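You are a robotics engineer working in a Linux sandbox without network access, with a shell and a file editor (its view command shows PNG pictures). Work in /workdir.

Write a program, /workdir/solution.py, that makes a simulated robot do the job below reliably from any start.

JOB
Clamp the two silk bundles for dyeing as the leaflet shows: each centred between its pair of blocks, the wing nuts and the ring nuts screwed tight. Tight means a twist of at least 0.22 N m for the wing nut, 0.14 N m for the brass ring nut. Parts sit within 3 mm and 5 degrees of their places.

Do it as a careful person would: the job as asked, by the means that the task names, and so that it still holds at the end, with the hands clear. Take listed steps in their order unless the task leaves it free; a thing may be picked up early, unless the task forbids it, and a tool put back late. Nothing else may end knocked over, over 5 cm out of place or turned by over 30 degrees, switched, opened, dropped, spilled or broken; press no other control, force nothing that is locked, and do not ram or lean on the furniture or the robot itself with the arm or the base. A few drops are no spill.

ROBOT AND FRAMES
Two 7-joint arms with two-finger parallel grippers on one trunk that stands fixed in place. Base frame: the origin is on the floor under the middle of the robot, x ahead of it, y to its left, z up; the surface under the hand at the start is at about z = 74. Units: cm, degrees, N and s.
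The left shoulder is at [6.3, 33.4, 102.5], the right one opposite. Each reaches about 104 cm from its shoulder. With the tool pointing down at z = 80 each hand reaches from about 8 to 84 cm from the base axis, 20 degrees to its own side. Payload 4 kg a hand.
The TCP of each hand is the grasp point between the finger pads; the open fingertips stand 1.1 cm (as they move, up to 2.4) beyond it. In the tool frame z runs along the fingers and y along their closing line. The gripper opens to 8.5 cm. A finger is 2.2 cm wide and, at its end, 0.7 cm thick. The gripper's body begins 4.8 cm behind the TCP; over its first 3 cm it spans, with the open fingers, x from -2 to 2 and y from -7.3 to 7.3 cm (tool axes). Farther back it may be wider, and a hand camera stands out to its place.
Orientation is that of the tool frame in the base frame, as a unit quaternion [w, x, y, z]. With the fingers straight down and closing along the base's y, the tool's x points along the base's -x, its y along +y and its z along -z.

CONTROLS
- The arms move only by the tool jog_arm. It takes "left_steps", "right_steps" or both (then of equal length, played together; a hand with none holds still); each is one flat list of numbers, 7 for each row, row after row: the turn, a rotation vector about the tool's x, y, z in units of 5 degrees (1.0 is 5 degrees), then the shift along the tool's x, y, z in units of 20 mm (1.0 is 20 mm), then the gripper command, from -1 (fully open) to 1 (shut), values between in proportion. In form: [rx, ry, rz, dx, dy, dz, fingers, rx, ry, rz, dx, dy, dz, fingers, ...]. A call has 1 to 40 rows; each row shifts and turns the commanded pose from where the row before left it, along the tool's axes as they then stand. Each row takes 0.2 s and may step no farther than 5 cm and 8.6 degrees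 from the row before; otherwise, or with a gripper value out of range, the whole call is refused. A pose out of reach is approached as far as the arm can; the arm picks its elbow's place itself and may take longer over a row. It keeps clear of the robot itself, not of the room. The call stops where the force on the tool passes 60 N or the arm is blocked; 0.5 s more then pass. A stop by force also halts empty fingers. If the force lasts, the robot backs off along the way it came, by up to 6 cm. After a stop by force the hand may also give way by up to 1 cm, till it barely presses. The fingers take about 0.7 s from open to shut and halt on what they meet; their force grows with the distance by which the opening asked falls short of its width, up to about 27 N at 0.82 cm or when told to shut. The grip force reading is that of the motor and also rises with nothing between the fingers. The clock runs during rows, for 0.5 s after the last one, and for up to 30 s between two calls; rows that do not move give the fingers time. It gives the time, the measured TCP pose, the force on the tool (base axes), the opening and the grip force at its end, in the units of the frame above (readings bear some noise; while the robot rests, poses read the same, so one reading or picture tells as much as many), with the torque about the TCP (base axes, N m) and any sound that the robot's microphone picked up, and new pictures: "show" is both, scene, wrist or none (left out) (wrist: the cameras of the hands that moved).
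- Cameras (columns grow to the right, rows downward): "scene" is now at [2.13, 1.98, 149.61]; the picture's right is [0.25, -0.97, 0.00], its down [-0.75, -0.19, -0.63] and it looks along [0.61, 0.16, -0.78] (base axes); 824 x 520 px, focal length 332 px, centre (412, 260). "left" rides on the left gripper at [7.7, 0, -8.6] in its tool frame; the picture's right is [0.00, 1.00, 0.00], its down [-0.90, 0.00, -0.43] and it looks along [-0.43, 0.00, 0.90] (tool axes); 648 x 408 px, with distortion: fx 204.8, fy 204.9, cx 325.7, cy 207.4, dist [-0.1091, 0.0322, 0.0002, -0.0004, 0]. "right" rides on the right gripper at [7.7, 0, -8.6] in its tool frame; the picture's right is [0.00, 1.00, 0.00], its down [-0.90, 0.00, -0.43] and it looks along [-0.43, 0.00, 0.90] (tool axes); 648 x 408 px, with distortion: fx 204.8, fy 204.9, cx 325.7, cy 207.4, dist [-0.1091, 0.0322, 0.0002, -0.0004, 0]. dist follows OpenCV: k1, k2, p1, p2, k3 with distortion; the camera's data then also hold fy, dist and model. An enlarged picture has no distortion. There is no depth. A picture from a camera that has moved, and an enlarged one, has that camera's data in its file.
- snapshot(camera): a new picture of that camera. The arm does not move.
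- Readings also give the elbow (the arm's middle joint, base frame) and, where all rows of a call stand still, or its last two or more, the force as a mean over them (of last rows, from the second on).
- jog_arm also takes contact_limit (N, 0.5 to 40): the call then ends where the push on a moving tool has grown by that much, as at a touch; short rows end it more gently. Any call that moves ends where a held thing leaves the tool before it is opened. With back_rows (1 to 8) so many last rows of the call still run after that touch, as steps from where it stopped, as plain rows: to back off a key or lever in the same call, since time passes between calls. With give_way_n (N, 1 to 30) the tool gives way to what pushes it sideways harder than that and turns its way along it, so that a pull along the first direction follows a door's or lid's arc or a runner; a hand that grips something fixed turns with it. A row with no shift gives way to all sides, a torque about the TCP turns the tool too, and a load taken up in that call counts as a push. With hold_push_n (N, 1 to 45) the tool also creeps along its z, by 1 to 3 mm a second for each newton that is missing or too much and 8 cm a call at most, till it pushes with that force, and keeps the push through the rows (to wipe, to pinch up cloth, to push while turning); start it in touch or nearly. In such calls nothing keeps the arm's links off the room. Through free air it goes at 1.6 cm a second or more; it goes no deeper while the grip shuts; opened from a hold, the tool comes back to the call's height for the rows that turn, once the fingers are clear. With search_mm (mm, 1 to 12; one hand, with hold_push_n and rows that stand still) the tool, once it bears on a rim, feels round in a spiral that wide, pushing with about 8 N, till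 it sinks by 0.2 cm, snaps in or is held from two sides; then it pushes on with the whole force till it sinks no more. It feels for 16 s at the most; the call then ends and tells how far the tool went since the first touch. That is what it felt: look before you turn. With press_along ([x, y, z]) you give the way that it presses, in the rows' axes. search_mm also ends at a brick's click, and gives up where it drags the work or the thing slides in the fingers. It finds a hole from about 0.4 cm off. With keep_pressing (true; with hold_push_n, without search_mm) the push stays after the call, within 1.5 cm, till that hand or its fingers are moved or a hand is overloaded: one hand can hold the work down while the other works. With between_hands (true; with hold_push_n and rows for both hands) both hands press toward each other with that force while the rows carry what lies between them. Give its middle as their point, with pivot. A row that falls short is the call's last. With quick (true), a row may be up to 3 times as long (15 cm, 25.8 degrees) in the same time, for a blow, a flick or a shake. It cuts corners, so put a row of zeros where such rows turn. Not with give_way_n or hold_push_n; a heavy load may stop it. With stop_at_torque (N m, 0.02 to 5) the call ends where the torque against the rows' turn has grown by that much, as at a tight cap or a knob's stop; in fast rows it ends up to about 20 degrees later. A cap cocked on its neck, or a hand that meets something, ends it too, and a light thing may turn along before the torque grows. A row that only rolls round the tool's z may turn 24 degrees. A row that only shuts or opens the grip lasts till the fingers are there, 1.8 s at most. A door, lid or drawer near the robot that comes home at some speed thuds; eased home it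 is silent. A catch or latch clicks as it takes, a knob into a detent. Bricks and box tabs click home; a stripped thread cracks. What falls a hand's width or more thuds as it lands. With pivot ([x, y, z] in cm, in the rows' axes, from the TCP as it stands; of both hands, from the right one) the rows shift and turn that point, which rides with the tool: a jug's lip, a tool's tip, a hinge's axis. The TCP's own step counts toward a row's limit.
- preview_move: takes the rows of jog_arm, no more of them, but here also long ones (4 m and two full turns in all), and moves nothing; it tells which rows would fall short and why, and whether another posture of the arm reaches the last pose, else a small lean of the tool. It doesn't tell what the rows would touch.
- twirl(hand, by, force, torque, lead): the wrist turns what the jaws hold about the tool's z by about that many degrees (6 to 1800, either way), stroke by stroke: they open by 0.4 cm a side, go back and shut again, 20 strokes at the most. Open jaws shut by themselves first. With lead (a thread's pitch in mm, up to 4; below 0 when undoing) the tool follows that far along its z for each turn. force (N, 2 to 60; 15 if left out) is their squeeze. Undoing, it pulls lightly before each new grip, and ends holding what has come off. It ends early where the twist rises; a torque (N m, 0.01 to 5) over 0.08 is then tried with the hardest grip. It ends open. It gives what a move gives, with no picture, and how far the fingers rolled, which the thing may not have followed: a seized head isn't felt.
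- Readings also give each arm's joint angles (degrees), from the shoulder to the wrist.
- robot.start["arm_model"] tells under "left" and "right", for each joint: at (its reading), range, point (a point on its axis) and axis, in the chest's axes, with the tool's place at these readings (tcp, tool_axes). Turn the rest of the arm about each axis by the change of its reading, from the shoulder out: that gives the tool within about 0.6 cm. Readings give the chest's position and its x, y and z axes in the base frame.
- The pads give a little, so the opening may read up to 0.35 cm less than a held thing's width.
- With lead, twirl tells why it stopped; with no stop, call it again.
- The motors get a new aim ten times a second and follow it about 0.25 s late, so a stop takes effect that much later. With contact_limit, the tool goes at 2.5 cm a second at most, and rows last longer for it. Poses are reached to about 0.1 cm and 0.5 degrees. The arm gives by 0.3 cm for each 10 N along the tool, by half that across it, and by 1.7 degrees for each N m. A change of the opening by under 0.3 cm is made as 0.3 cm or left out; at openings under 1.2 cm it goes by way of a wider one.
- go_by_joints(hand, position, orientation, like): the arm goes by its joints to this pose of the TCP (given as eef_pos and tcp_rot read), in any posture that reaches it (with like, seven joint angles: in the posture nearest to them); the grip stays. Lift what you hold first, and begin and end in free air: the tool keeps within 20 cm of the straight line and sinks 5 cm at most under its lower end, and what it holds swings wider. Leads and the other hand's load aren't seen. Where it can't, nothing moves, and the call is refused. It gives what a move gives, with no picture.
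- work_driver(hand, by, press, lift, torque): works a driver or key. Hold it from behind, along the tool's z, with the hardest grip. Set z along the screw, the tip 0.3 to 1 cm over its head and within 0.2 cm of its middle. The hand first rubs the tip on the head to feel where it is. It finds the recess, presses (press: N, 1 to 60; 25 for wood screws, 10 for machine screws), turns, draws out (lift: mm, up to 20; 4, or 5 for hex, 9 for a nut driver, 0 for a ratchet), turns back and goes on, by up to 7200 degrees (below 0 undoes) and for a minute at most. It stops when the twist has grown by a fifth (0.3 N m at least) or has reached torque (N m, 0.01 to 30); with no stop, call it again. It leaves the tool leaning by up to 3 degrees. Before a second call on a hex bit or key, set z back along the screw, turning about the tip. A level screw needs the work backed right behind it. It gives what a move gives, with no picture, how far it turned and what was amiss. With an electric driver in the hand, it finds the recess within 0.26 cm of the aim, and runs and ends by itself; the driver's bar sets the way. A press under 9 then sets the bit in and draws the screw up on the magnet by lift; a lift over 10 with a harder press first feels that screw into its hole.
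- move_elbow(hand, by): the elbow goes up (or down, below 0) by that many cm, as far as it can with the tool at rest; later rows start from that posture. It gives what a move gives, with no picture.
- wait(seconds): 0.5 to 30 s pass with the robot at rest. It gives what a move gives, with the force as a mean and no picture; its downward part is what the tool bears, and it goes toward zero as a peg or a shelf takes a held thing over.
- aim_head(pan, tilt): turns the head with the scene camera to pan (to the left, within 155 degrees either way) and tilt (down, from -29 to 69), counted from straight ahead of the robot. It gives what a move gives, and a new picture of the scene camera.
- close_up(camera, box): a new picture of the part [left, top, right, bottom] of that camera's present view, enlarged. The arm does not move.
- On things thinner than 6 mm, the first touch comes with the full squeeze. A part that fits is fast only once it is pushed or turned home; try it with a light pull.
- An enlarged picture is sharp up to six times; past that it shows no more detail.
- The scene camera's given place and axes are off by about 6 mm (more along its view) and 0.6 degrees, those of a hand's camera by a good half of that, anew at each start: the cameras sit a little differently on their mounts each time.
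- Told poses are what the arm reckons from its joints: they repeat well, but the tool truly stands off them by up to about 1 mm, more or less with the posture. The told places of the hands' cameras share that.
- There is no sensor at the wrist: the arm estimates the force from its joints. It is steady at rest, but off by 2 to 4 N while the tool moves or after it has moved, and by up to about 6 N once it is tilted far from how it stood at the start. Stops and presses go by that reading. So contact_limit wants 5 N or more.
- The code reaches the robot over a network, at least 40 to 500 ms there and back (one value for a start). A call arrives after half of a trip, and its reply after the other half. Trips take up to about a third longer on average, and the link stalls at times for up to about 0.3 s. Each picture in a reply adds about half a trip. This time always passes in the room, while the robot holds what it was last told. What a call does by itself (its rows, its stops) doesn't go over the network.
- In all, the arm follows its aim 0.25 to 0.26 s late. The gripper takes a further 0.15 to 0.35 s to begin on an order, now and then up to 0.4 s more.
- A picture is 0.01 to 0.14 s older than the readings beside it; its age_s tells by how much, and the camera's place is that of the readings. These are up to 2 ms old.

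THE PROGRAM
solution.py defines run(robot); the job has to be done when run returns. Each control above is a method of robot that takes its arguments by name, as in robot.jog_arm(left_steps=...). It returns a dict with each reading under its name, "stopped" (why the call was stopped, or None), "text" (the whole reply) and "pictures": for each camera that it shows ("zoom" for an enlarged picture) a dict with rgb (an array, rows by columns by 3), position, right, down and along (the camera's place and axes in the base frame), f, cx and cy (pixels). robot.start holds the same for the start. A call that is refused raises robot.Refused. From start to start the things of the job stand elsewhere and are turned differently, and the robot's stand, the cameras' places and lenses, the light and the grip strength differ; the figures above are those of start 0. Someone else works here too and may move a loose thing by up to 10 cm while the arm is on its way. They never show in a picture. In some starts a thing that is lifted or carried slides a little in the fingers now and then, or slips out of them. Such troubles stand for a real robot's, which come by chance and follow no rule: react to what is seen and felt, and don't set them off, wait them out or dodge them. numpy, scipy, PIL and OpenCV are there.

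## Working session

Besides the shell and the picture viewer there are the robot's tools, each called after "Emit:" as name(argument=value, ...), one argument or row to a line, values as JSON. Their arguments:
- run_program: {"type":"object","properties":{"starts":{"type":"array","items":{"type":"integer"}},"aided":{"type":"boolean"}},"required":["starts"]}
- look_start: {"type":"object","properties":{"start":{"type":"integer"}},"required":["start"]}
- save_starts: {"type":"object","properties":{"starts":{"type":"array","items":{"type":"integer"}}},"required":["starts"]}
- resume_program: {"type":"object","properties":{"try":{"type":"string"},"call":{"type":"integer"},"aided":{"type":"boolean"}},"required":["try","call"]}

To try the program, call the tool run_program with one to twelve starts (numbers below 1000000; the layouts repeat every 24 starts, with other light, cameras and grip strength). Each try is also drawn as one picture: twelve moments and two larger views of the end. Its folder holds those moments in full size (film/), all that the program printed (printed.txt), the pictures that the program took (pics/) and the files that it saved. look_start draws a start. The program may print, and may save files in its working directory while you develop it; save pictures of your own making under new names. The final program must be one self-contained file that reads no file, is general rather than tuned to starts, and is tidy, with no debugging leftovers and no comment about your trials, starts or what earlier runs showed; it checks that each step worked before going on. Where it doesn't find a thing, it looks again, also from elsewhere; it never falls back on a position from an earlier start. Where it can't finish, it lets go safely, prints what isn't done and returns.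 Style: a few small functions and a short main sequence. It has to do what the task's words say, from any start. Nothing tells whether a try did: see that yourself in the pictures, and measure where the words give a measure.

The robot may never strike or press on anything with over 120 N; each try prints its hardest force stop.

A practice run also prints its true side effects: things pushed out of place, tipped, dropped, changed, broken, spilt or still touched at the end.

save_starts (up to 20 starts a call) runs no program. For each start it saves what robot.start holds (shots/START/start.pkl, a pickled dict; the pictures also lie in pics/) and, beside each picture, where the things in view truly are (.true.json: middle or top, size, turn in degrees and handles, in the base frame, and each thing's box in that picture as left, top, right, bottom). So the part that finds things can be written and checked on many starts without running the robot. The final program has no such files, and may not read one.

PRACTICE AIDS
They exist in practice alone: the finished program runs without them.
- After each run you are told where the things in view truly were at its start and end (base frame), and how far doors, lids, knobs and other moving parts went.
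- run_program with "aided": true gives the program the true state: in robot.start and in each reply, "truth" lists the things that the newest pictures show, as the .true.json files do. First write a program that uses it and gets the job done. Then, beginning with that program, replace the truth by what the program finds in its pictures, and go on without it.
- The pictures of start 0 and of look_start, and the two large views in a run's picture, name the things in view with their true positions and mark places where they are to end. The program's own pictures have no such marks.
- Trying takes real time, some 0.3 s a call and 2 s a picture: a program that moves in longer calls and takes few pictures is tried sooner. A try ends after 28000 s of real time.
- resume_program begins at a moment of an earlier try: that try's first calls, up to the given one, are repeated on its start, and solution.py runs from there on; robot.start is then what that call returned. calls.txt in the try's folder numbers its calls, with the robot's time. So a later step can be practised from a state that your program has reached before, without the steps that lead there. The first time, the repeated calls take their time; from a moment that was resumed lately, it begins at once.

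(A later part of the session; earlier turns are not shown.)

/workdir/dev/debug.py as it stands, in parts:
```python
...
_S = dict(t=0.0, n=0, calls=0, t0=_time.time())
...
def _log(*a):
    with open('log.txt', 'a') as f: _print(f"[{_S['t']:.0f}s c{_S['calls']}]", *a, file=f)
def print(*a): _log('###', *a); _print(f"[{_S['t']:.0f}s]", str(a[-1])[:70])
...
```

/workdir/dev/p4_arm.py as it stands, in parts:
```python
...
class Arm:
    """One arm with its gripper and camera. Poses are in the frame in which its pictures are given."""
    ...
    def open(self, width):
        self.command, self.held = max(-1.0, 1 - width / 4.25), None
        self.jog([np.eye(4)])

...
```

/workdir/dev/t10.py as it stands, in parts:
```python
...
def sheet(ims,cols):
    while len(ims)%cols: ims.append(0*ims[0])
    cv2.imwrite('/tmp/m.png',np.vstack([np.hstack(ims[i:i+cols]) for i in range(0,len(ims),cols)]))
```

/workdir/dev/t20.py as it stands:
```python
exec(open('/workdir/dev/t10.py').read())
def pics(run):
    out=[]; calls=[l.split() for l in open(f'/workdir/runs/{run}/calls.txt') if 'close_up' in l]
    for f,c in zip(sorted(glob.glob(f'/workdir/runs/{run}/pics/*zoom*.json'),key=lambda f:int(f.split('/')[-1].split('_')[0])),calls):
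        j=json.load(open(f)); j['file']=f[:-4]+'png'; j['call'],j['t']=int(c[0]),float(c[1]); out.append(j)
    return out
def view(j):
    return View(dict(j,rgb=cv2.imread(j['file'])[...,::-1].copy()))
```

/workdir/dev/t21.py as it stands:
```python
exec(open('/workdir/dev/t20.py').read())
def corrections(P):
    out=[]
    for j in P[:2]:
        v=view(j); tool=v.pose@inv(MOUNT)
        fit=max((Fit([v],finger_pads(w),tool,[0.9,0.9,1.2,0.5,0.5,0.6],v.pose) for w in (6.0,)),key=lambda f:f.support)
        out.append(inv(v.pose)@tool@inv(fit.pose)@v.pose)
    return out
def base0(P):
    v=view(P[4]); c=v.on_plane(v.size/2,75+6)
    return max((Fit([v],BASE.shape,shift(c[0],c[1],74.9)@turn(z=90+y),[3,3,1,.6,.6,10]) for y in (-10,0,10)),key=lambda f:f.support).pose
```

View /tmp/m.png

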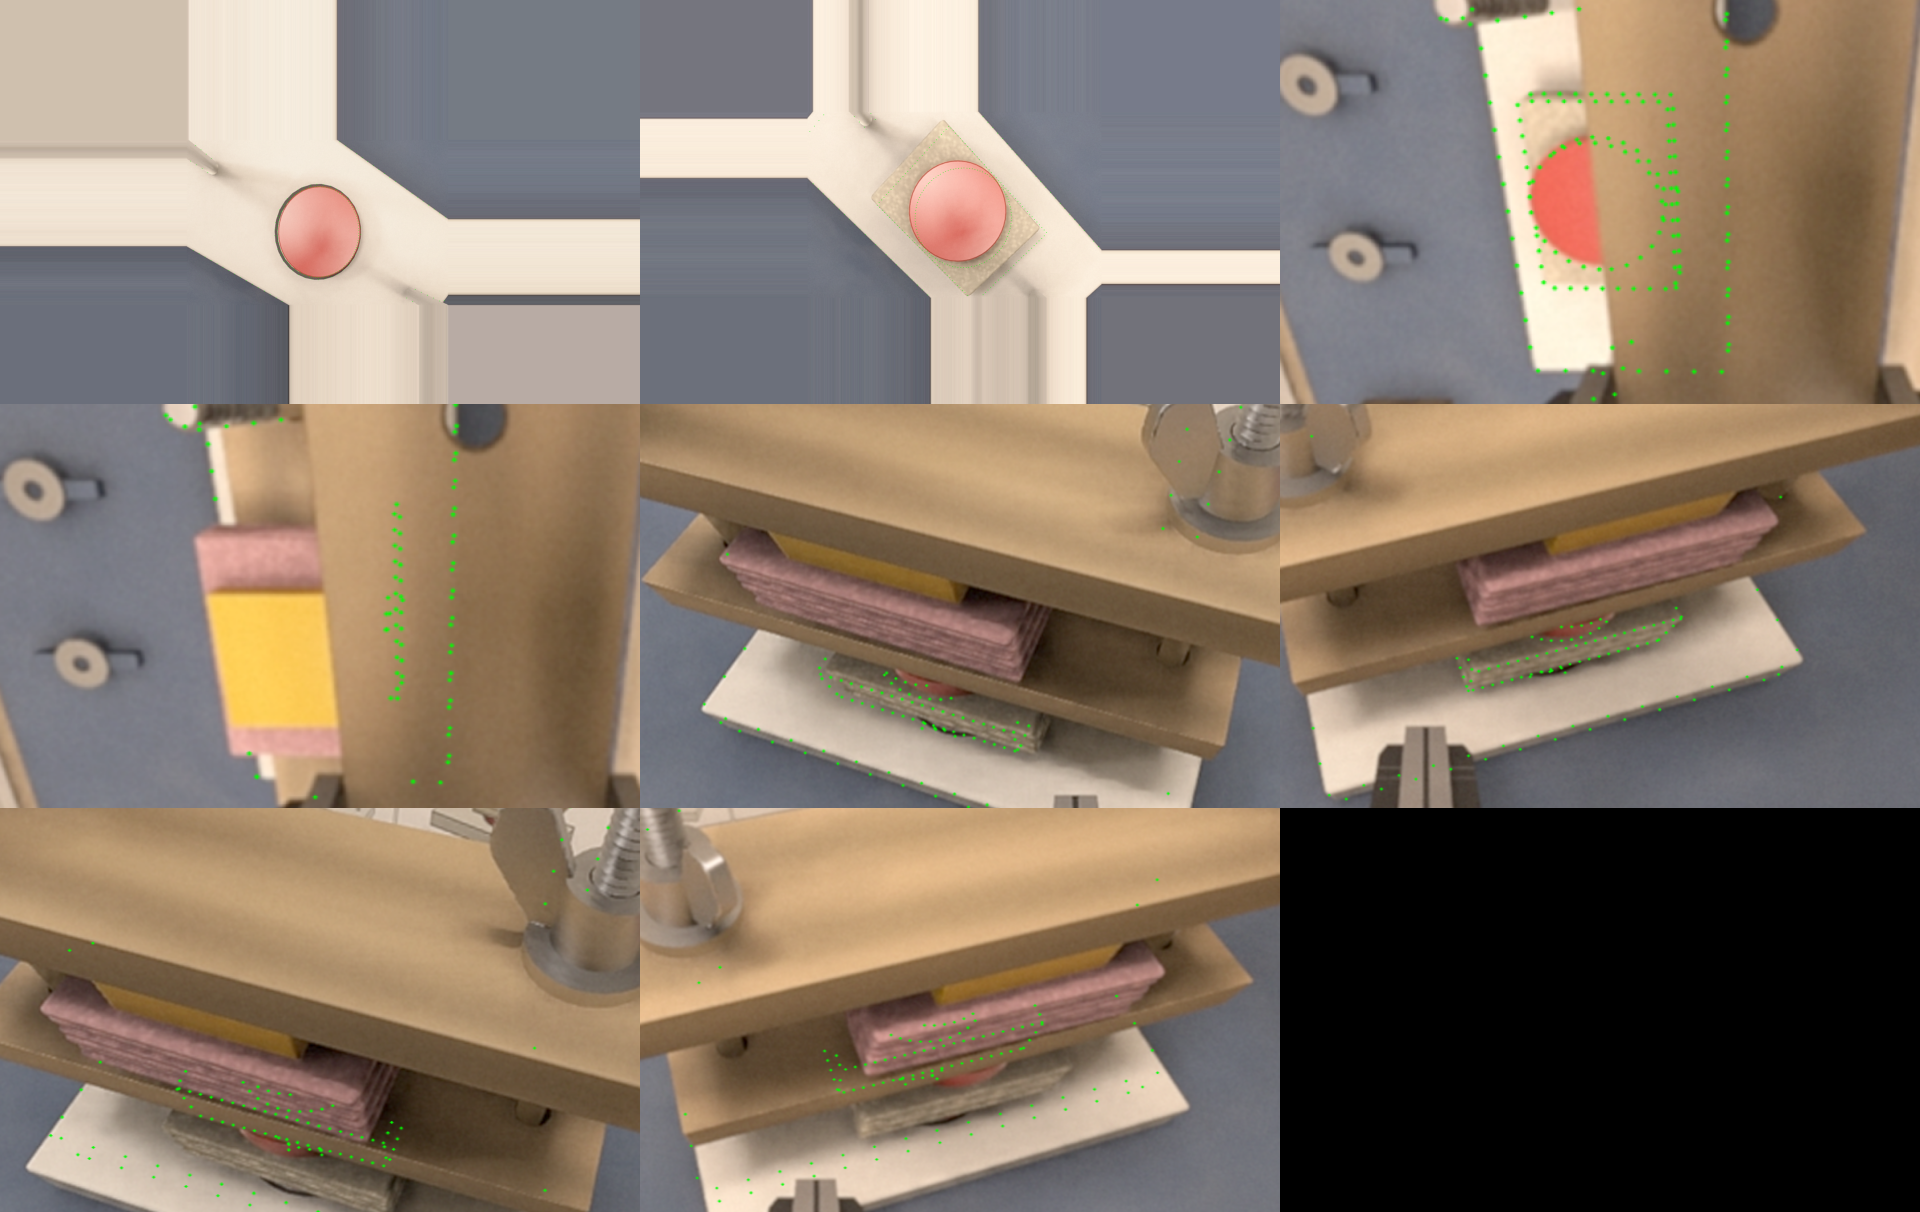

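```bash
cd /workdir; cat > /tmp/a.py <<'E'
exec(open('/workdir/dev/t21.py').read())
P=pics('044_start348')
ims=[cv2.imread(P[i]['file']) for i in (12,13,14,15,22,29)]
sheet(ims,3)
E
python3 /tmp/a.py
```

```text
(no output)
```

View /tmp/m.png

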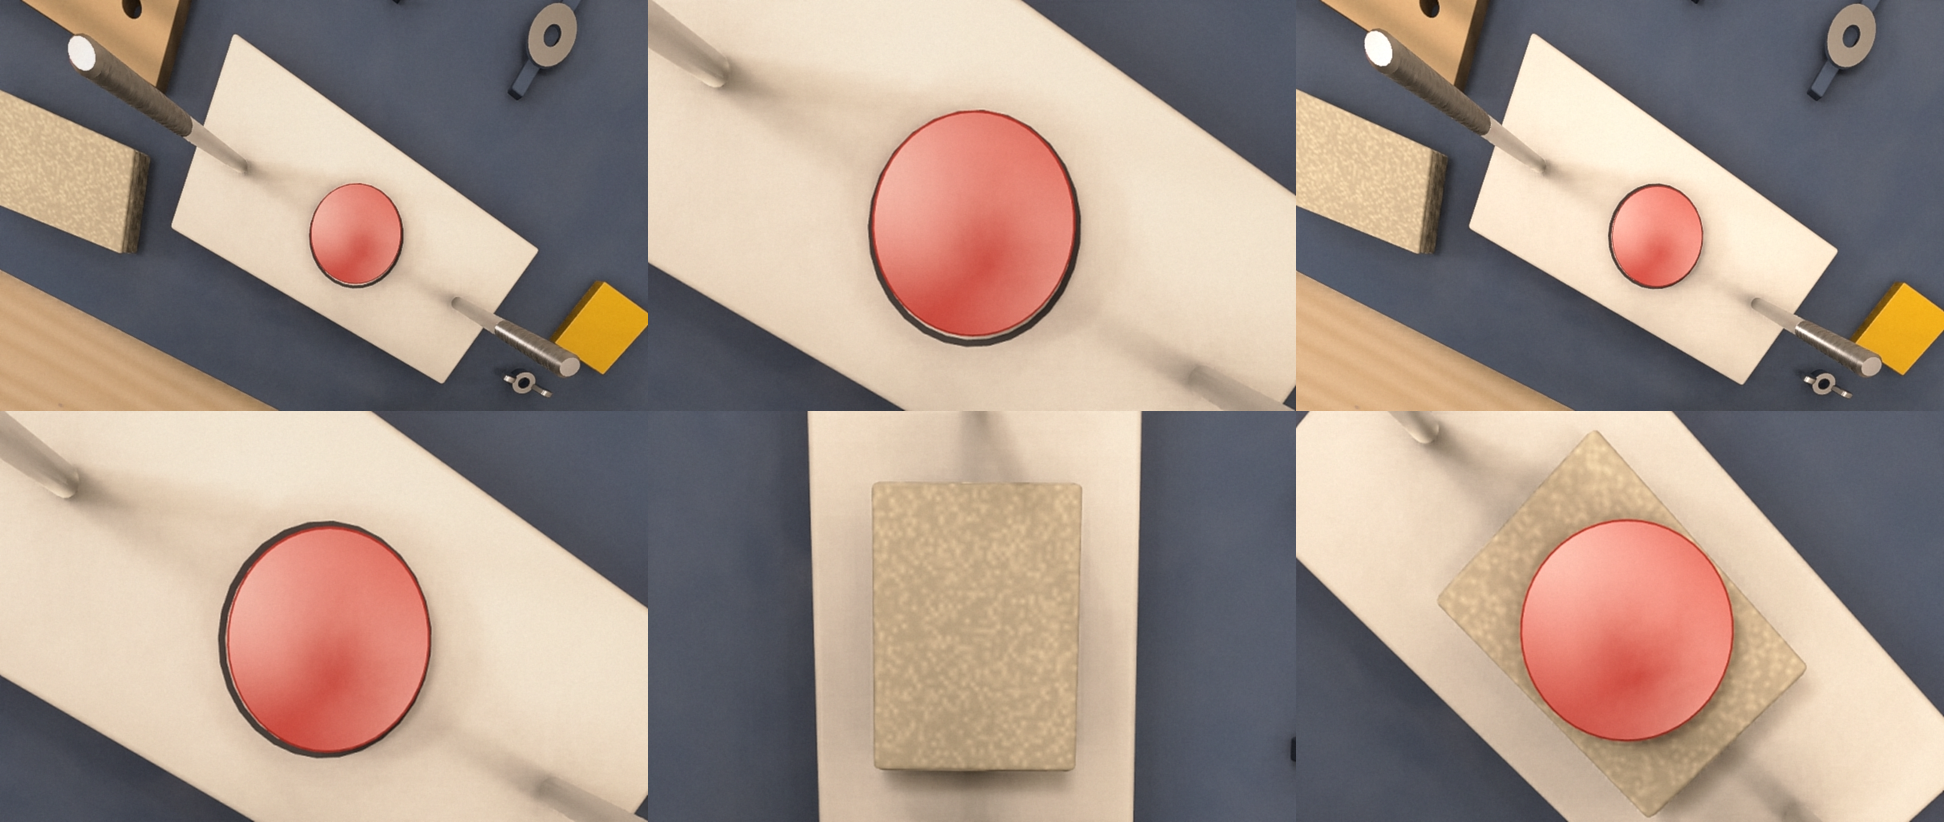

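```bash
cd /workdir; cat dev/debug.py dev/o1.py dev/peek.py dev/build.sh; python3 -c "
import json,glob
f=sorted(glob.glob('shots/0/pics/*scene*.true.json'))[0]; print(open(f).read()[:1500])"
```

```text
# ======== DEV ONLY ========
import os as _os, time as _time, pickle as _pickle
np.set_printoptions(precision=2, suppress=True, linewidth=200)
_S = dict(t=0.0, n=0, calls=0, t0=_time.time())
def _p6(T): return ' '.join(f'{v:.2f}' for v in T[:3, 3]) + ' r ' + ' '.join(f'{v:.1f}' for v in rotation_of(T))
_print = print
def _log(*a):
    with open('log.txt', 'a') as f: _print(f"[{_S['t']:.0f}s c{_S['calls']}]", *a, file=f)
def print(*a): _log('###', *a); _print(f"[{_S['t']:.0f}s]", str(a[-1])[:70])
class _Robot:
    def __init__(s, r): s._r = r; s.start = r.start; s.Refused = r.Refused
    def __getattr__(s, n):
        def call(**k):
            r = getattr(s._r, n)(**k); _S['calls'] += 1; _S['t'] = r.get('time_s') or _S['t']; _S['truth'] = r.get('truth') or _S.get('truth')
            if n == 'jog_arm':
                h = 'left' if 'left_steps' in k else 'right'
                if r.get('stopped') or 'stop_at_torque' in k or 'hold_push_n' in k:
                    _log('   jog', h[0], r[h + '_eef_pos'], 'F', r[h + '_force'], 'Mz', r[h + '_moment'][2], 'w', r[h + '_gripper_width'], 'j', [round(j) for j in r[h + '_joint angles']], (r.get('stopped') or '')[:110])
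                e = [l for l in r['text'].split('\n') if l and not l.startswith(('left_', 'right_', 'time_s', 'chest', 'head', 'stopped in', 'left joints', 'right joints'))]
                if e: _log('   >>', str(e)[:300])
            return r
        return call
_fit0 = Fit.__init__
def _fit(s, views, shape, guess, spread, frame=None, cover=(), tries=3):
    _fit0(s, views, shape, guess, spread, frame, cover, tries)
    if views[0].size[0] > 700 or tries < 3: return
    _S['n'] += 1; name = ([k.name for k in (BASE, RED, YELLOW, CREAM, BAR, WASHER, WING_NUT, RING_NUT) if k.shape is shape] + ['pads'])[0].split()[-1 if shape in (BASE.shape, BAR.shape, BUNDLE) else 0]
    _log(f"  fit{_S['n']} {name} s={s.support:.2f} at", s.pose[:3, 3], f'y{heading(s.pose):.1f} t{tilt(s.pose):.1f} d', _p6(inv(s.frame) @ s.pose @ inv(s.local)))
    ims = []
    for v in views:
        im = v.rgb[..., ::-1].copy(); P, D = v.edges_of(shape, s.pose, cover)
        if len(P):
            px = v.project(apply(s.pose, P))
            for p, e in zip(px[::2], v.edge_offsets(px, v.normals(s.pose, P, D), 3)[::2]):
                cv2.circle(im, tuple(int(round(q)) for q in p * 16), 12, (0, 255, 0) if abs(e) < 1 else (0, 255, 255) if abs(e) < 3.5 else (0, 0, 255), -1, cv2.LINE_AA, 4)
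        ims.append(cv2.resize(im, (648, 411)))
    cv2.imwrite(f"f{_S['n']:03d}.jpg", np.hstack(ims), [1, 88])
    _pickle.dump(dict(name=name, views=[(cv2.imencode('.jpg', v.rgb, [1, 97])[1], v.f, v.centre, v.pose, [c.astype(np.float32) for c in v.cover]) for v in views], guess=guess, spread=spread, frame=frame, cover=[c.astype(np.float32) for c in cover], pose=s.pose), open(f"f{_S['n']:03d}.pkl", 'wb'))
Fit.__init__ = _fit
def _wrap(name, before=None, after=None, owner=None):
    f = getattr(owner, name) if owner else globals()[name]
    def g(*a, **k):
        if before: _log(name, before(*a, **k))
        r = f(*a, **k)
        if after: _log(name, '->', after(r, *a, **k))
        return r
    setattr(owner, name, g) if owner else globals().__setitem__(name, g)
_wrap('take', lambda b, m: f"{m.part.kind.name} {m.arm.side} at {m.part.pose[:3,3]} grasp {m.grasp[:3,3]} lean {180-tilt(m.grasp):.0f} roll {m.arm.roll(m.part.pose@m.grasp):.0f}>{m.arm.roll(m.goal@m.grasp):.0f} {'' if m.final else 'RELAY '+str(m.goal[:2,3])+f' tilt {tilt(m.part.pose):.0f}>{tilt(m.goal):.0f} hand {180-tilt(m.part.pose@m.grasp):.0f}>{180-tilt(m.goal@m.grasp):.0f} w {m.grip.width}'} real {_time.time()-_S['t0']:.0f}", lambda r, b, m: f'{r} w {m.arm.width}')
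_wrap('regrip', None, lambda r, b, a, i: f'{i} height {height(b,i):.3f} screwed {b.fitted[i].screwed:.0f} w {a.width} real {_time.time()-_S["t0"]:.0f}')
_TW = []
_screw0 = screw
def screw(b, a, i, angle, **k):
    _screw0(b, a, i, angle, **k); _TW.append(f'{a.twist:.2f}/{a.width:.2f}')
_wrap('twist_home', lambda *a: _TW.clear() or '', lambda r, *a: f'{r} ' + ' '.join(_TW))
_wrap('find', lambda b, k, near: f'{k.name} near {near}', lambda r, b, k, near: f'{b.loose[-1].kind.name if b.loose else None} {b.loose and b.loose[-1].centre} tilt {b.loose and round(tilt(b.loose[-1].pose))} missing {[k.name for k in b.missing()]} ' + str([(t['centre'], t['tilt']) for t in _S.get('truth') or [] if k.name.split()[0] in t['name'] and k.name.split()[-1] in t['name']]), Bench)
_wrap('fit_any_way_up', None, lambda r, v, k, c: f'lead {c} -> {Part(k, r).centre} tilt {tilt(r):.0f}')
_wrap('recover', lambda b: _dump(b))
_wrap('take_stock', None, lambda r, b: [(p.kind.name[:6], *np.round(p.pose[:3, 3], 1).tolist(), round(heading(p.pose))) for p in b.loose], Bench)
_wrap('measure', None, lambda r, b, a, p, *x: None if r is None else 'base' if p.kind is BASE else 'in base ' + _p6(inv(b.base.pose) @ r), Bench)
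_KINDS = {k.name: k for k in (BASE, RED, YELLOW, CREAM, PINK, BAR, WASHER, WING_NUT, RING_NUT, WASHER_RAIL)}
def _dump(b):
    pk = lambda L: [(p.kind.name, p.pose.tolist(), float(p.screwed)) for p in L]
    d = dict(head=b.head_correction.tolist(), mat=b.mat.tolist(), base=b.base.pose.tolist(), loose=pk(b.loose), rails=pk(b.rails), fitted=pk(b.fitted), step=_S.get('step'),
             arms=[(a.bias.tolist(), a.correction.tolist(), float(a.command), a.parked) for a in b.arms])
    open(f"state_{_S['calls']}.txt", 'w').write(repr(d)); return f'STATE n={len(b.fitted)}'
_wrap('plan', lambda b, *a: _dump(b))
_wrap('tighten', lambda b, *a: _dump(b))
_wrap('touch', None, lambda r, a, t: _p6(inv(t) @ a.pose) + f' z {r:.3f}')
_binit = Bench.__init__
def _bi(b, robot):
    if _RESUME and 'left_tcp_rot' not in robot.start: robot.start = robot.wait(seconds=0.5)
    _binit(b, robot); _S['bench'] = b
    if _RESUME:
        for h in 'left', 'right': robot.start.setdefault('pictures', {})[h] = robot.snapshot(camera=h)['pictures'][h]
        d = _RESUME; up = lambda L: [Part(_KINDS[k], np.array(p), *r) for k, p, *r in L]
        b.head_correction, b.mat, b.base = np.array(d['head']), np.array(d['mat']), Part(BASE, np.array(d['base']))
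        b.loose, b.rails, b.fitted = up(d['loose']), up(d['rails']), up(d['fitted'])
        for a, (bias, c, cmd, parked) in zip(b.arms, d['arms']): a.bias, a.correction, a.command, a.parked = np.array(bias), np.array(c), cmd, parked
Bench.__init__ = _bi
def _stepper(i, f):
    def g(*a): _S['step'] = i; return f(*a)
    return g
STEPS = [(s[0], _stepper(i, s[1]), *s[2:]) for i, s in enumerate(STEPS)]
_RESUME, _LAST, _AFTER = None, 99, None
_run = run
def run(robot):
    global STEPS
    STEPS = STEPS[_RESUME['step'] if _RESUME else 0:_LAST]
    _run(_Robot(robot))
    if _AFTER: _AFTER(_S['bench'])
    print(f"END real {round(_time.time() - _S['t0'])}")
PATIENCE = 4
def run(robot):
    for cam in "scene", "left", "right":
        r = robot.snapshot(camera=cam)
        print(cam, [(t["name"][:9], t["centre"]) for t in r.get("truth") or [] if t["name"][:3] in ("red", "cre") or "base" in t["name"]])
#!/bin/sh
# ./dev/build.sh [extra dev files...]  -> solution.py
cd /workdir && cat dev/p[1-9]_*.py "$@" > solution.py && python3 -m py_compile solution.py && wc -l solution.py
{"time_s": 0.0, "things": [{"name": "clamp base", "centre": [59.5, 16.5, 82.7], "size": [20.0, 10.0, 15.6], "yaw": -90.0, "tilt": 0, "foot_top_z": [74.9, 90.5], "box": [373, 219, 451, 284]}, {"name": "red round block", "centre": [72.5, -1.0, 75.4], "size": [5.2, 5.2, 1.0], "yaw": 90.0, "tilt": 0, "foot_top_z": [74.9, 75.9], "box": [471, 234, 489, 249]}, {"name": "red round block", "centre": [62.5, -9.5, 75.4], "size": [5.2, 5.2, 1.0], "yaw": 121.0, "tilt": 0, "foot_top_z": [74.9, 75.9], "box": [496, 264, 516, 281]}, {"name": "cream silk bundle", "centre": [52.5, 34.0, 75.8], "size": [8.0, 5.7, 1.8], "yaw": 93.0, "tilt": 0, "foot_top_z": [74.9, 76.7], "box": [328, 257, 362, 281]}, {"name": "clamp bar", "centre":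 [72.5, 39.0, 75.5], "size": [19.0, 5.0, 1.2], "yaw": 90.0, "tilt": 0, "foot_top_z": [74.9, 76.1], "box": [323, 207, 385, 230]}, {"name": "yellow square block", "centre": [74.3, -9.6, 75.4], "size": [4.6, 4.6, 1.0], "yaw": 76.0, "tilt": 0, "foot_top_z": [74.9, 75.9], "box": [499, 234, 519, 251]}, {"name": "yellow square block", "centre": [63.0, -1.0, 75.4], "size": [4.6, 4.6, 1.0], "yaw": 90.0, "tilt": 0, "foot_top_z": [74.9, 75.9], "box": [466, 257, 485, 274]}, {"name": "pink silk bundle", "centre": [52.5, 45.2, 75.8], "size": [8.0, 5.7, 1.8], "yaw": 88.0, "tilt": 0, "foot_top_z": [74.9, 76.7], "box": [290, 249, 326, 273]}, {"name": "clamp bar", "centre": [63.0, 39.0, 75.5], "size": [19.0, 5.0, 1.2], "yaw": 90.0, "tilt": 0, "foot_top_z": [74.9, 76.1], "box": [310, 227,
```

```bash
cd /workdir; cat > dev/tr.py <<'E'
_look0 = Arm.look
def _look(s, *a):
    v = _look0(s, *a); T = _S.get('truth') or []
    B = [t for t in T if 'base' in t['name']]
    if B:
        c = np.array(B[0]['centre'])
        on = sorted([t for t in T if t is not B[0] and norm((t['centre'] - c)[:2]) < 8.2 and t['centre'][2] > 76.9], key=lambda t: (t['centre'][2], t['centre'][1]))
        line = f"{c[:2]} y{B[0]['yaw']} t{B[0]['tilt']} | " + ' '.join(f"{t['name'][:2]}{t['centre'][2]}:" + (f"{round(10*(t['centre'][0]-c[0]))},{round(10*(t['centre'][1]-c[1]))}" if norm((t['centre'] - c)[:2]) < 3 else f"y{t['yaw']:.0f}") + (f"t{t['tilt']}" if t['tilt'] else '') for t in on if 'wash' not in t['name'])
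        if line != _S.get('line'): _log('TRUE', line)
        _S['line'] = line
    return v
Arm.look = _look
E
dev/build.sh dev/debug.py dev/o1.py dev/tr.py
```

```text
1772 solution.py
```

Emit:
run_program(
  starts=[348,340,341,347],
  aided=true,
)

```text
start 348: the program ran to its end; ended at 2326 s after 1158 calls; force stops 0; side effects: none; picture: runs/045_start348/film.png
truly, at the start (base frame, cm): clamp base middle [64.5, 1.5, 82.7], turned -90.0 degrees; red round block middle [77.5, -16.0, 75.4], turned 90.0 degrees; red round block middle [68.0, -26.0, 75.4], turned 90.0 degrees; cream silk bundle middle [58.9, 17.9, 75.8], turned 98.0 degrees; clamp bar middle [77.5, 24.0, 75.5], turned 90.0 degrees; yellow square block middle [78.4, -24.5, 75.4], turned -123.0 degrees; yellow square block middle [68.0, -16.0, 75.4], turned 90.0 degrees; pink silk bundle middle [57.5, 30.2, 75.8], turned 88.0 degrees; clamp bar middle [68.0, 24.0, 75.5], turned 90.0 degrees; steel washer middle [77.5, 5.5, 75.8], turned 90.0 degrees; steel washer middle [77.5, -2.5, 75.8], turned 90.0 degrees; wing nut middle [62.4, -13.8, 75.8], turned 99.0 degrees; brass ring nut middle [61.1, -23.7, 77.0], turned -65.0 degrees; wing nut middle [55.5, -15.5, 75.8], turned 90.0 degrees; brass ring nut middle [56.3, -23.7, 77.0], turned 36.0 degrees; blue work board middle [67.0, 1.5, 74.8], turned -90.0 degrees
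truly, at the end (base frame, cm): clamp base middle [65.2, 1.4, 82.7], turned -92.0 degrees; red round block middle [65.2, 1.4, 80.0], turned 88.0 degrees; red round block middle [65.2, 1.4, 77.2], turned 117.0 degrees; cream silk bundle middle [65.2, 1.4, 78.6], turned 88.0 degrees; clamp bar middle [65.1, 1.5, 86.0], turned 88.0 degrees; yellow square block middle [65.2, 1.4, 85.0], turned -2.0 degrees; yellow square block middle [65.2, 1.4, 82.2], turned 178.0 degrees; pink silk bundle middle [65.2, 1.4, 83.6], turned 88.0 degrees; clamp bar middle [65.1, 1.4, 81.1], turned 88.0 degrees; steel washer middle [64.9, -6.1, 86.8], turned 58.0 degrees; steel washer middle [65.5, 8.9, 86.8], turned 148.0 degrees; wing nut middle [65.4, 8.9, 87.9], turned 36.0 degrees; brass ring nut middle [65.4, 8.9, 91.7], turned -92.0 degrees; wing nut middle [64.9, -6.1, 87.9], turned 76.0 degrees; brass ring nut middle [64.9, -6.1, 91.7], turned 88.0 degrees; blue tie-dyed t-shirt middle [67.2, -55.4, 77.2], its own corners (two of the hem, then the upper outer ends) [[75.1, -54.9, 74.1], [67.9, -55.9, 74.1], [62.2, -45.6, 74.1], [72.7, -63.1, 74.1]], the middle of its top edge [58.8, -53.2, 74.5], 20% lying open
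[2326s] The clamp is built and tight.
[2326s] END real 4447

start 340: the program ran to its end; ended at 2121 s after 1196 calls; force stops 0; side effects: none; picture: runs/045_start340/film.png
truly, at the start (base frame, cm): clamp base middle [64.5, 6.5, 82.7], turned -90.0 degrees; red round block middle [77.5, -11.0, 75.4], turned 90.0 degrees; red round block middle [69.7, -19.3, 75.4], turned -148.0 degrees; cream silk bundle middle [57.5, 24.0, 75.8], turned 93.0 degrees; clamp bar middle [77.5, 29.0, 75.5], turned 90.0 degrees; yellow square block middle [77.5, -21.0, 75.4], turned 90.0 degrees; yellow square block middle [68.0, -11.0, 75.4], turned 90.0 degrees; pink silk bundle middle [57.5, 35.2, 75.8], turned 88.0 degrees; clamp bar middle [68.0, 29.0, 75.5], turned 90.0 degrees; steel washer middle [77.5, 10.5, 75.8], turned 90.0 degrees; steel washer middle [77.5, 2.5, 75.8], turned 90.0 degrees; wing nut middle [62.1, -11.9, 75.8], turned 137.0 degrees; brass ring nut middle [61.9, -19.6, 77.0], turned -164.0 degrees; wing nut middle [55.5, -10.5, 75.8], turned 90.0 degrees; brass ring nut middle [55.5, -20.5, 77.0], turned 90.0 degrees; blue work board middle [67.0, 6.5, 74.8], turned -90.0 degrees
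truly, at the end (base frame, cm): clamp base middle [65.8, 5.7, 82.7], turned -96.0 degrees; red round block middle [65.8, 5.7, 80.0], turned -79.0 degrees; cream silk bundle middle [65.8, 5.7, 78.6], turned 84.0 degrees; clamp bar middle [65.8, 5.8, 86.0], turned 84.0 degrees; yellow square block middle [65.7, 5.7, 82.1], turned 174.0 degrees; yellow square block middle [65.9, 5.7, 84.9], turned 174.0 degrees; pink silk bundle middle [65.8, 5.9, 83.5], turned -96.0 degrees; clamp bar middle [65.8, 5.7, 81.1], turned 84.0 degrees; steel washer middle [65.1, -1.7, 86.8], turned 69.0 degrees; steel washer middle [66.6, 13.2, 86.7], turned 86.0 degrees; wing nut middle [65.1, -1.7, 87.9], turned -127.0 degrees; brass ring nut middle [65.1, -1.7, 91.7], turned -95.0 degrees; wing nut middle [66.6, 13.2, 87.8], turned -106.0 degrees; brass ring nut middle [66.6, 13.2, 91.7], turned -95.0 degrees; blue tie-dyed t-shirt middle [67.2, -50.4, 77.2], its own corners (two of the hem, then the upper outer ends) [[75.1, -49.9, 74.1], [67.9, -50.8, 74.1], [62.3, -40.6, 74.1], [72.7, -58.1, 74.1]], the middle of its top edge [58.8, -48.2, 74.5], 20% lying open
[2121s] The clamp is built and tight.
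[2121s] END real 4142

start 341: the program ran to its end; ended at 1991 s after 1140 calls; force stops 0; side effects: none; picture: runs/045_start341/film.png
truly, at the start (base frame, cm): clamp base middle [64.5, -3.5, 82.7], turned -90.0 degrees; red round block middle [77.5, -21.0, 75.4], turned 90.0 degrees; red round block middle [69.5, -31.8, 75.4], turned 102.0 degrees; cream silk bundle middle [57.5, 14.0, 75.8], turned 93.0 degrees; clamp bar middle [84.4, 25.5, 75.4], turned -167.0 degrees; yellow square block middle [77.2, -29.4, 75.4], turned -134.0 degrees; yellow square block middle [68.0, -21.0, 75.4], turned 90.0 degrees; pink silk bundle middle [57.5, 25.2, 75.8], turned 88.0 degrees; clamp bar middle [68.0, 19.0, 75.5], turned 90.0 degrees; steel washer middle [77.5, 0.5, 75.8], turned 90.0 degrees; steel washer middle [77.5, -7.5, 75.8], turned 90.0 degrees; wing nut middle [61.0, -20.5, 75.8], turned 90.0 degrees; brass ring nut middle [61.0, -30.5, 77.0], turned 90.0 degrees; wing nut middle [55.5, -20.5, 75.8], turned 90.0 degrees; brass ring nut middle [55.5, -30.5, 77.0], turned 90.0 degrees; blue work board middle [67.0, -3.5, 74.8], turned -90.0 degrees
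truly, at the end (base frame, cm): clamp base middle [65.9, -4.8, 82.7], turned -92.0 degrees; red round block middle [65.9, -4.9, 80.0], turned 73.0 degrees; red round block middle [65.8, -4.7, 77.2], turned 129.0 degrees; cream silk bundle middle [65.8, -4.8, 78.6], turned 88.0 degrees; clamp bar middle [65.9, -4.7, 86.0], turned 88.0 degrees; yellow square block middle [65.9, -4.9, 85.0], turned -92.0 degrees; yellow square block middle [65.9, -4.9, 82.2], turned 88.0 degrees; pink silk bundle middle [65.9, -4.8, 83.6], turned 89.0 degrees; clamp bar middle [65.9, -4.8, 81.1], turned 88.0 degrees; steel washer middle [65.7, -12.3, 86.8], turned 89.0 degrees; steel washer middle [66.1, 2.7, 86.8], turned 119.0 degrees; wing nut middle [65.6, -12.3, 87.9], turned -117.0 degrees; brass ring nut middle [65.6, -12.3, 91.7], turned 88.0 degrees; wing nut middle [66.1, 2.7, 87.9], turned 51.0 degrees; brass ring nut middle [66.1, 2.7, 91.7], turned -91.0 degrees; blue tie-dyed t-shirt middle [67.2, -60.4, 77.2], its own corners (two of the hem, then the upper outer ends) [[75.1, -59.9, 74.1], [67.9, -60.8, 74.1], [62.3, -50.6, 74.1], [72.7, -68.1, 74.1]], the middle of its top edge [58.8, -58.2, 74.5], 20% lying open
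[1991s] The clamp is built and tight.
[1991s] END real 3800

start 347: the program ran to its end; ended at 2563 s after 1188 calls; force stops 0; side effects: none; picture: runs/045_start347/film.png
truly, at the start (base frame, cm): clamp base middle [64.5, 6.5, 82.7], turned -90.0 degrees; red round block middle [77.5, -11.0, 75.4], turned 90.0 degrees; red round block middle [68.0, -20.1, 75.4], turned 81.0 degrees; cream silk bundle middle [57.5, 24.0, 75.8], turned 93.0 degrees; clamp bar middle [77.5, 29.0, 75.5], turned 90.0 degrees; yellow square block middle [77.5, -21.0, 75.4], turned 90.0 degrees; yellow square block middle [68.0, -11.0, 75.4], turned 90.0 degrees; pink silk bundle middle [56.6, 33.3, 75.8], turned 169.0 degrees; clamp bar middle [68.0, 29.0, 75.5], turned 90.0 degrees; steel washer middle [77.5, 10.5, 75.8], turned 90.0 degrees; steel washer middle [77.5, 2.5, 75.8], turned 90.0 degrees; wing nut middle [61.0, -10.5, 75.8], turned 90.0 degrees; brass ring nut middle [61.0, -20.5, 77.0], turned 90.0 degrees; wing nut middle [54.7, -11.6, 75.8], turned -97.0 degrees; brass ring nut middle [55.5, -20.5, 77.0], turned 90.0 degrees; blue work board middle [67.0, 6.5, 74.8], turned -90.0 degrees
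truly, at the end (base frame, cm): clamp base middle [65.5, 6.3, 82.7], turned -94.0 degrees; red round block middle [65.6, 6.3, 77.2], turned 116.0 degrees; red round block middle [65.5, 6.3, 80.0], turned 107.0 degrees; cream silk bundle middle [65.5, 6.2, 78.6], turned -94.0 degrees; clamp bar middle [65.4, 6.4, 86.0], turned 86.0 degrees; yellow square block middle [65.5, 6.3, 82.2], turned 176.0 degrees; yellow square block middle [65.5, 6.3, 84.9], turned 86.0 degrees; pink silk bundle middle [65.4, 6.4, 83.6], turned 86.0 degrees; clamp bar middle [65.5, 6.4, 81.1], turned 86.0 degrees; steel washer middle [64.9, -1.2, 86.8], turned 102.0 degrees; steel washer middle [66.0, 13.8, 86.7], turned 85.0 degrees; wing nut middle [66.0, 13.8, 87.8], turned -99.0 degrees; brass ring nut middle [66.0, 13.8, 91.7], turned -94.0 degrees; wing nut middle [65.0, -1.2, 87.9], turned -31.0 degrees; brass ring nut middle [65.0, -1.2, 91.7], turned 86.0 degrees; blue tie-dyed t-shirt middle [67.2, -50.4, 77.2], its own corners (two of the hem, then the upper outer ends) [[75.1, -49.9, 74.1], [67.9, -50.9, 74.1], [62.2, -40.6, 74.1], [72.7, -58.1, 74.1]], the middle of its top edge [58.8, -48.2, 74.5], 20% lying open
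[1518s] the ring nut has slipped out of the fingers
[2562s] The clamp is built and tight.
[2562s] END real 4717
```

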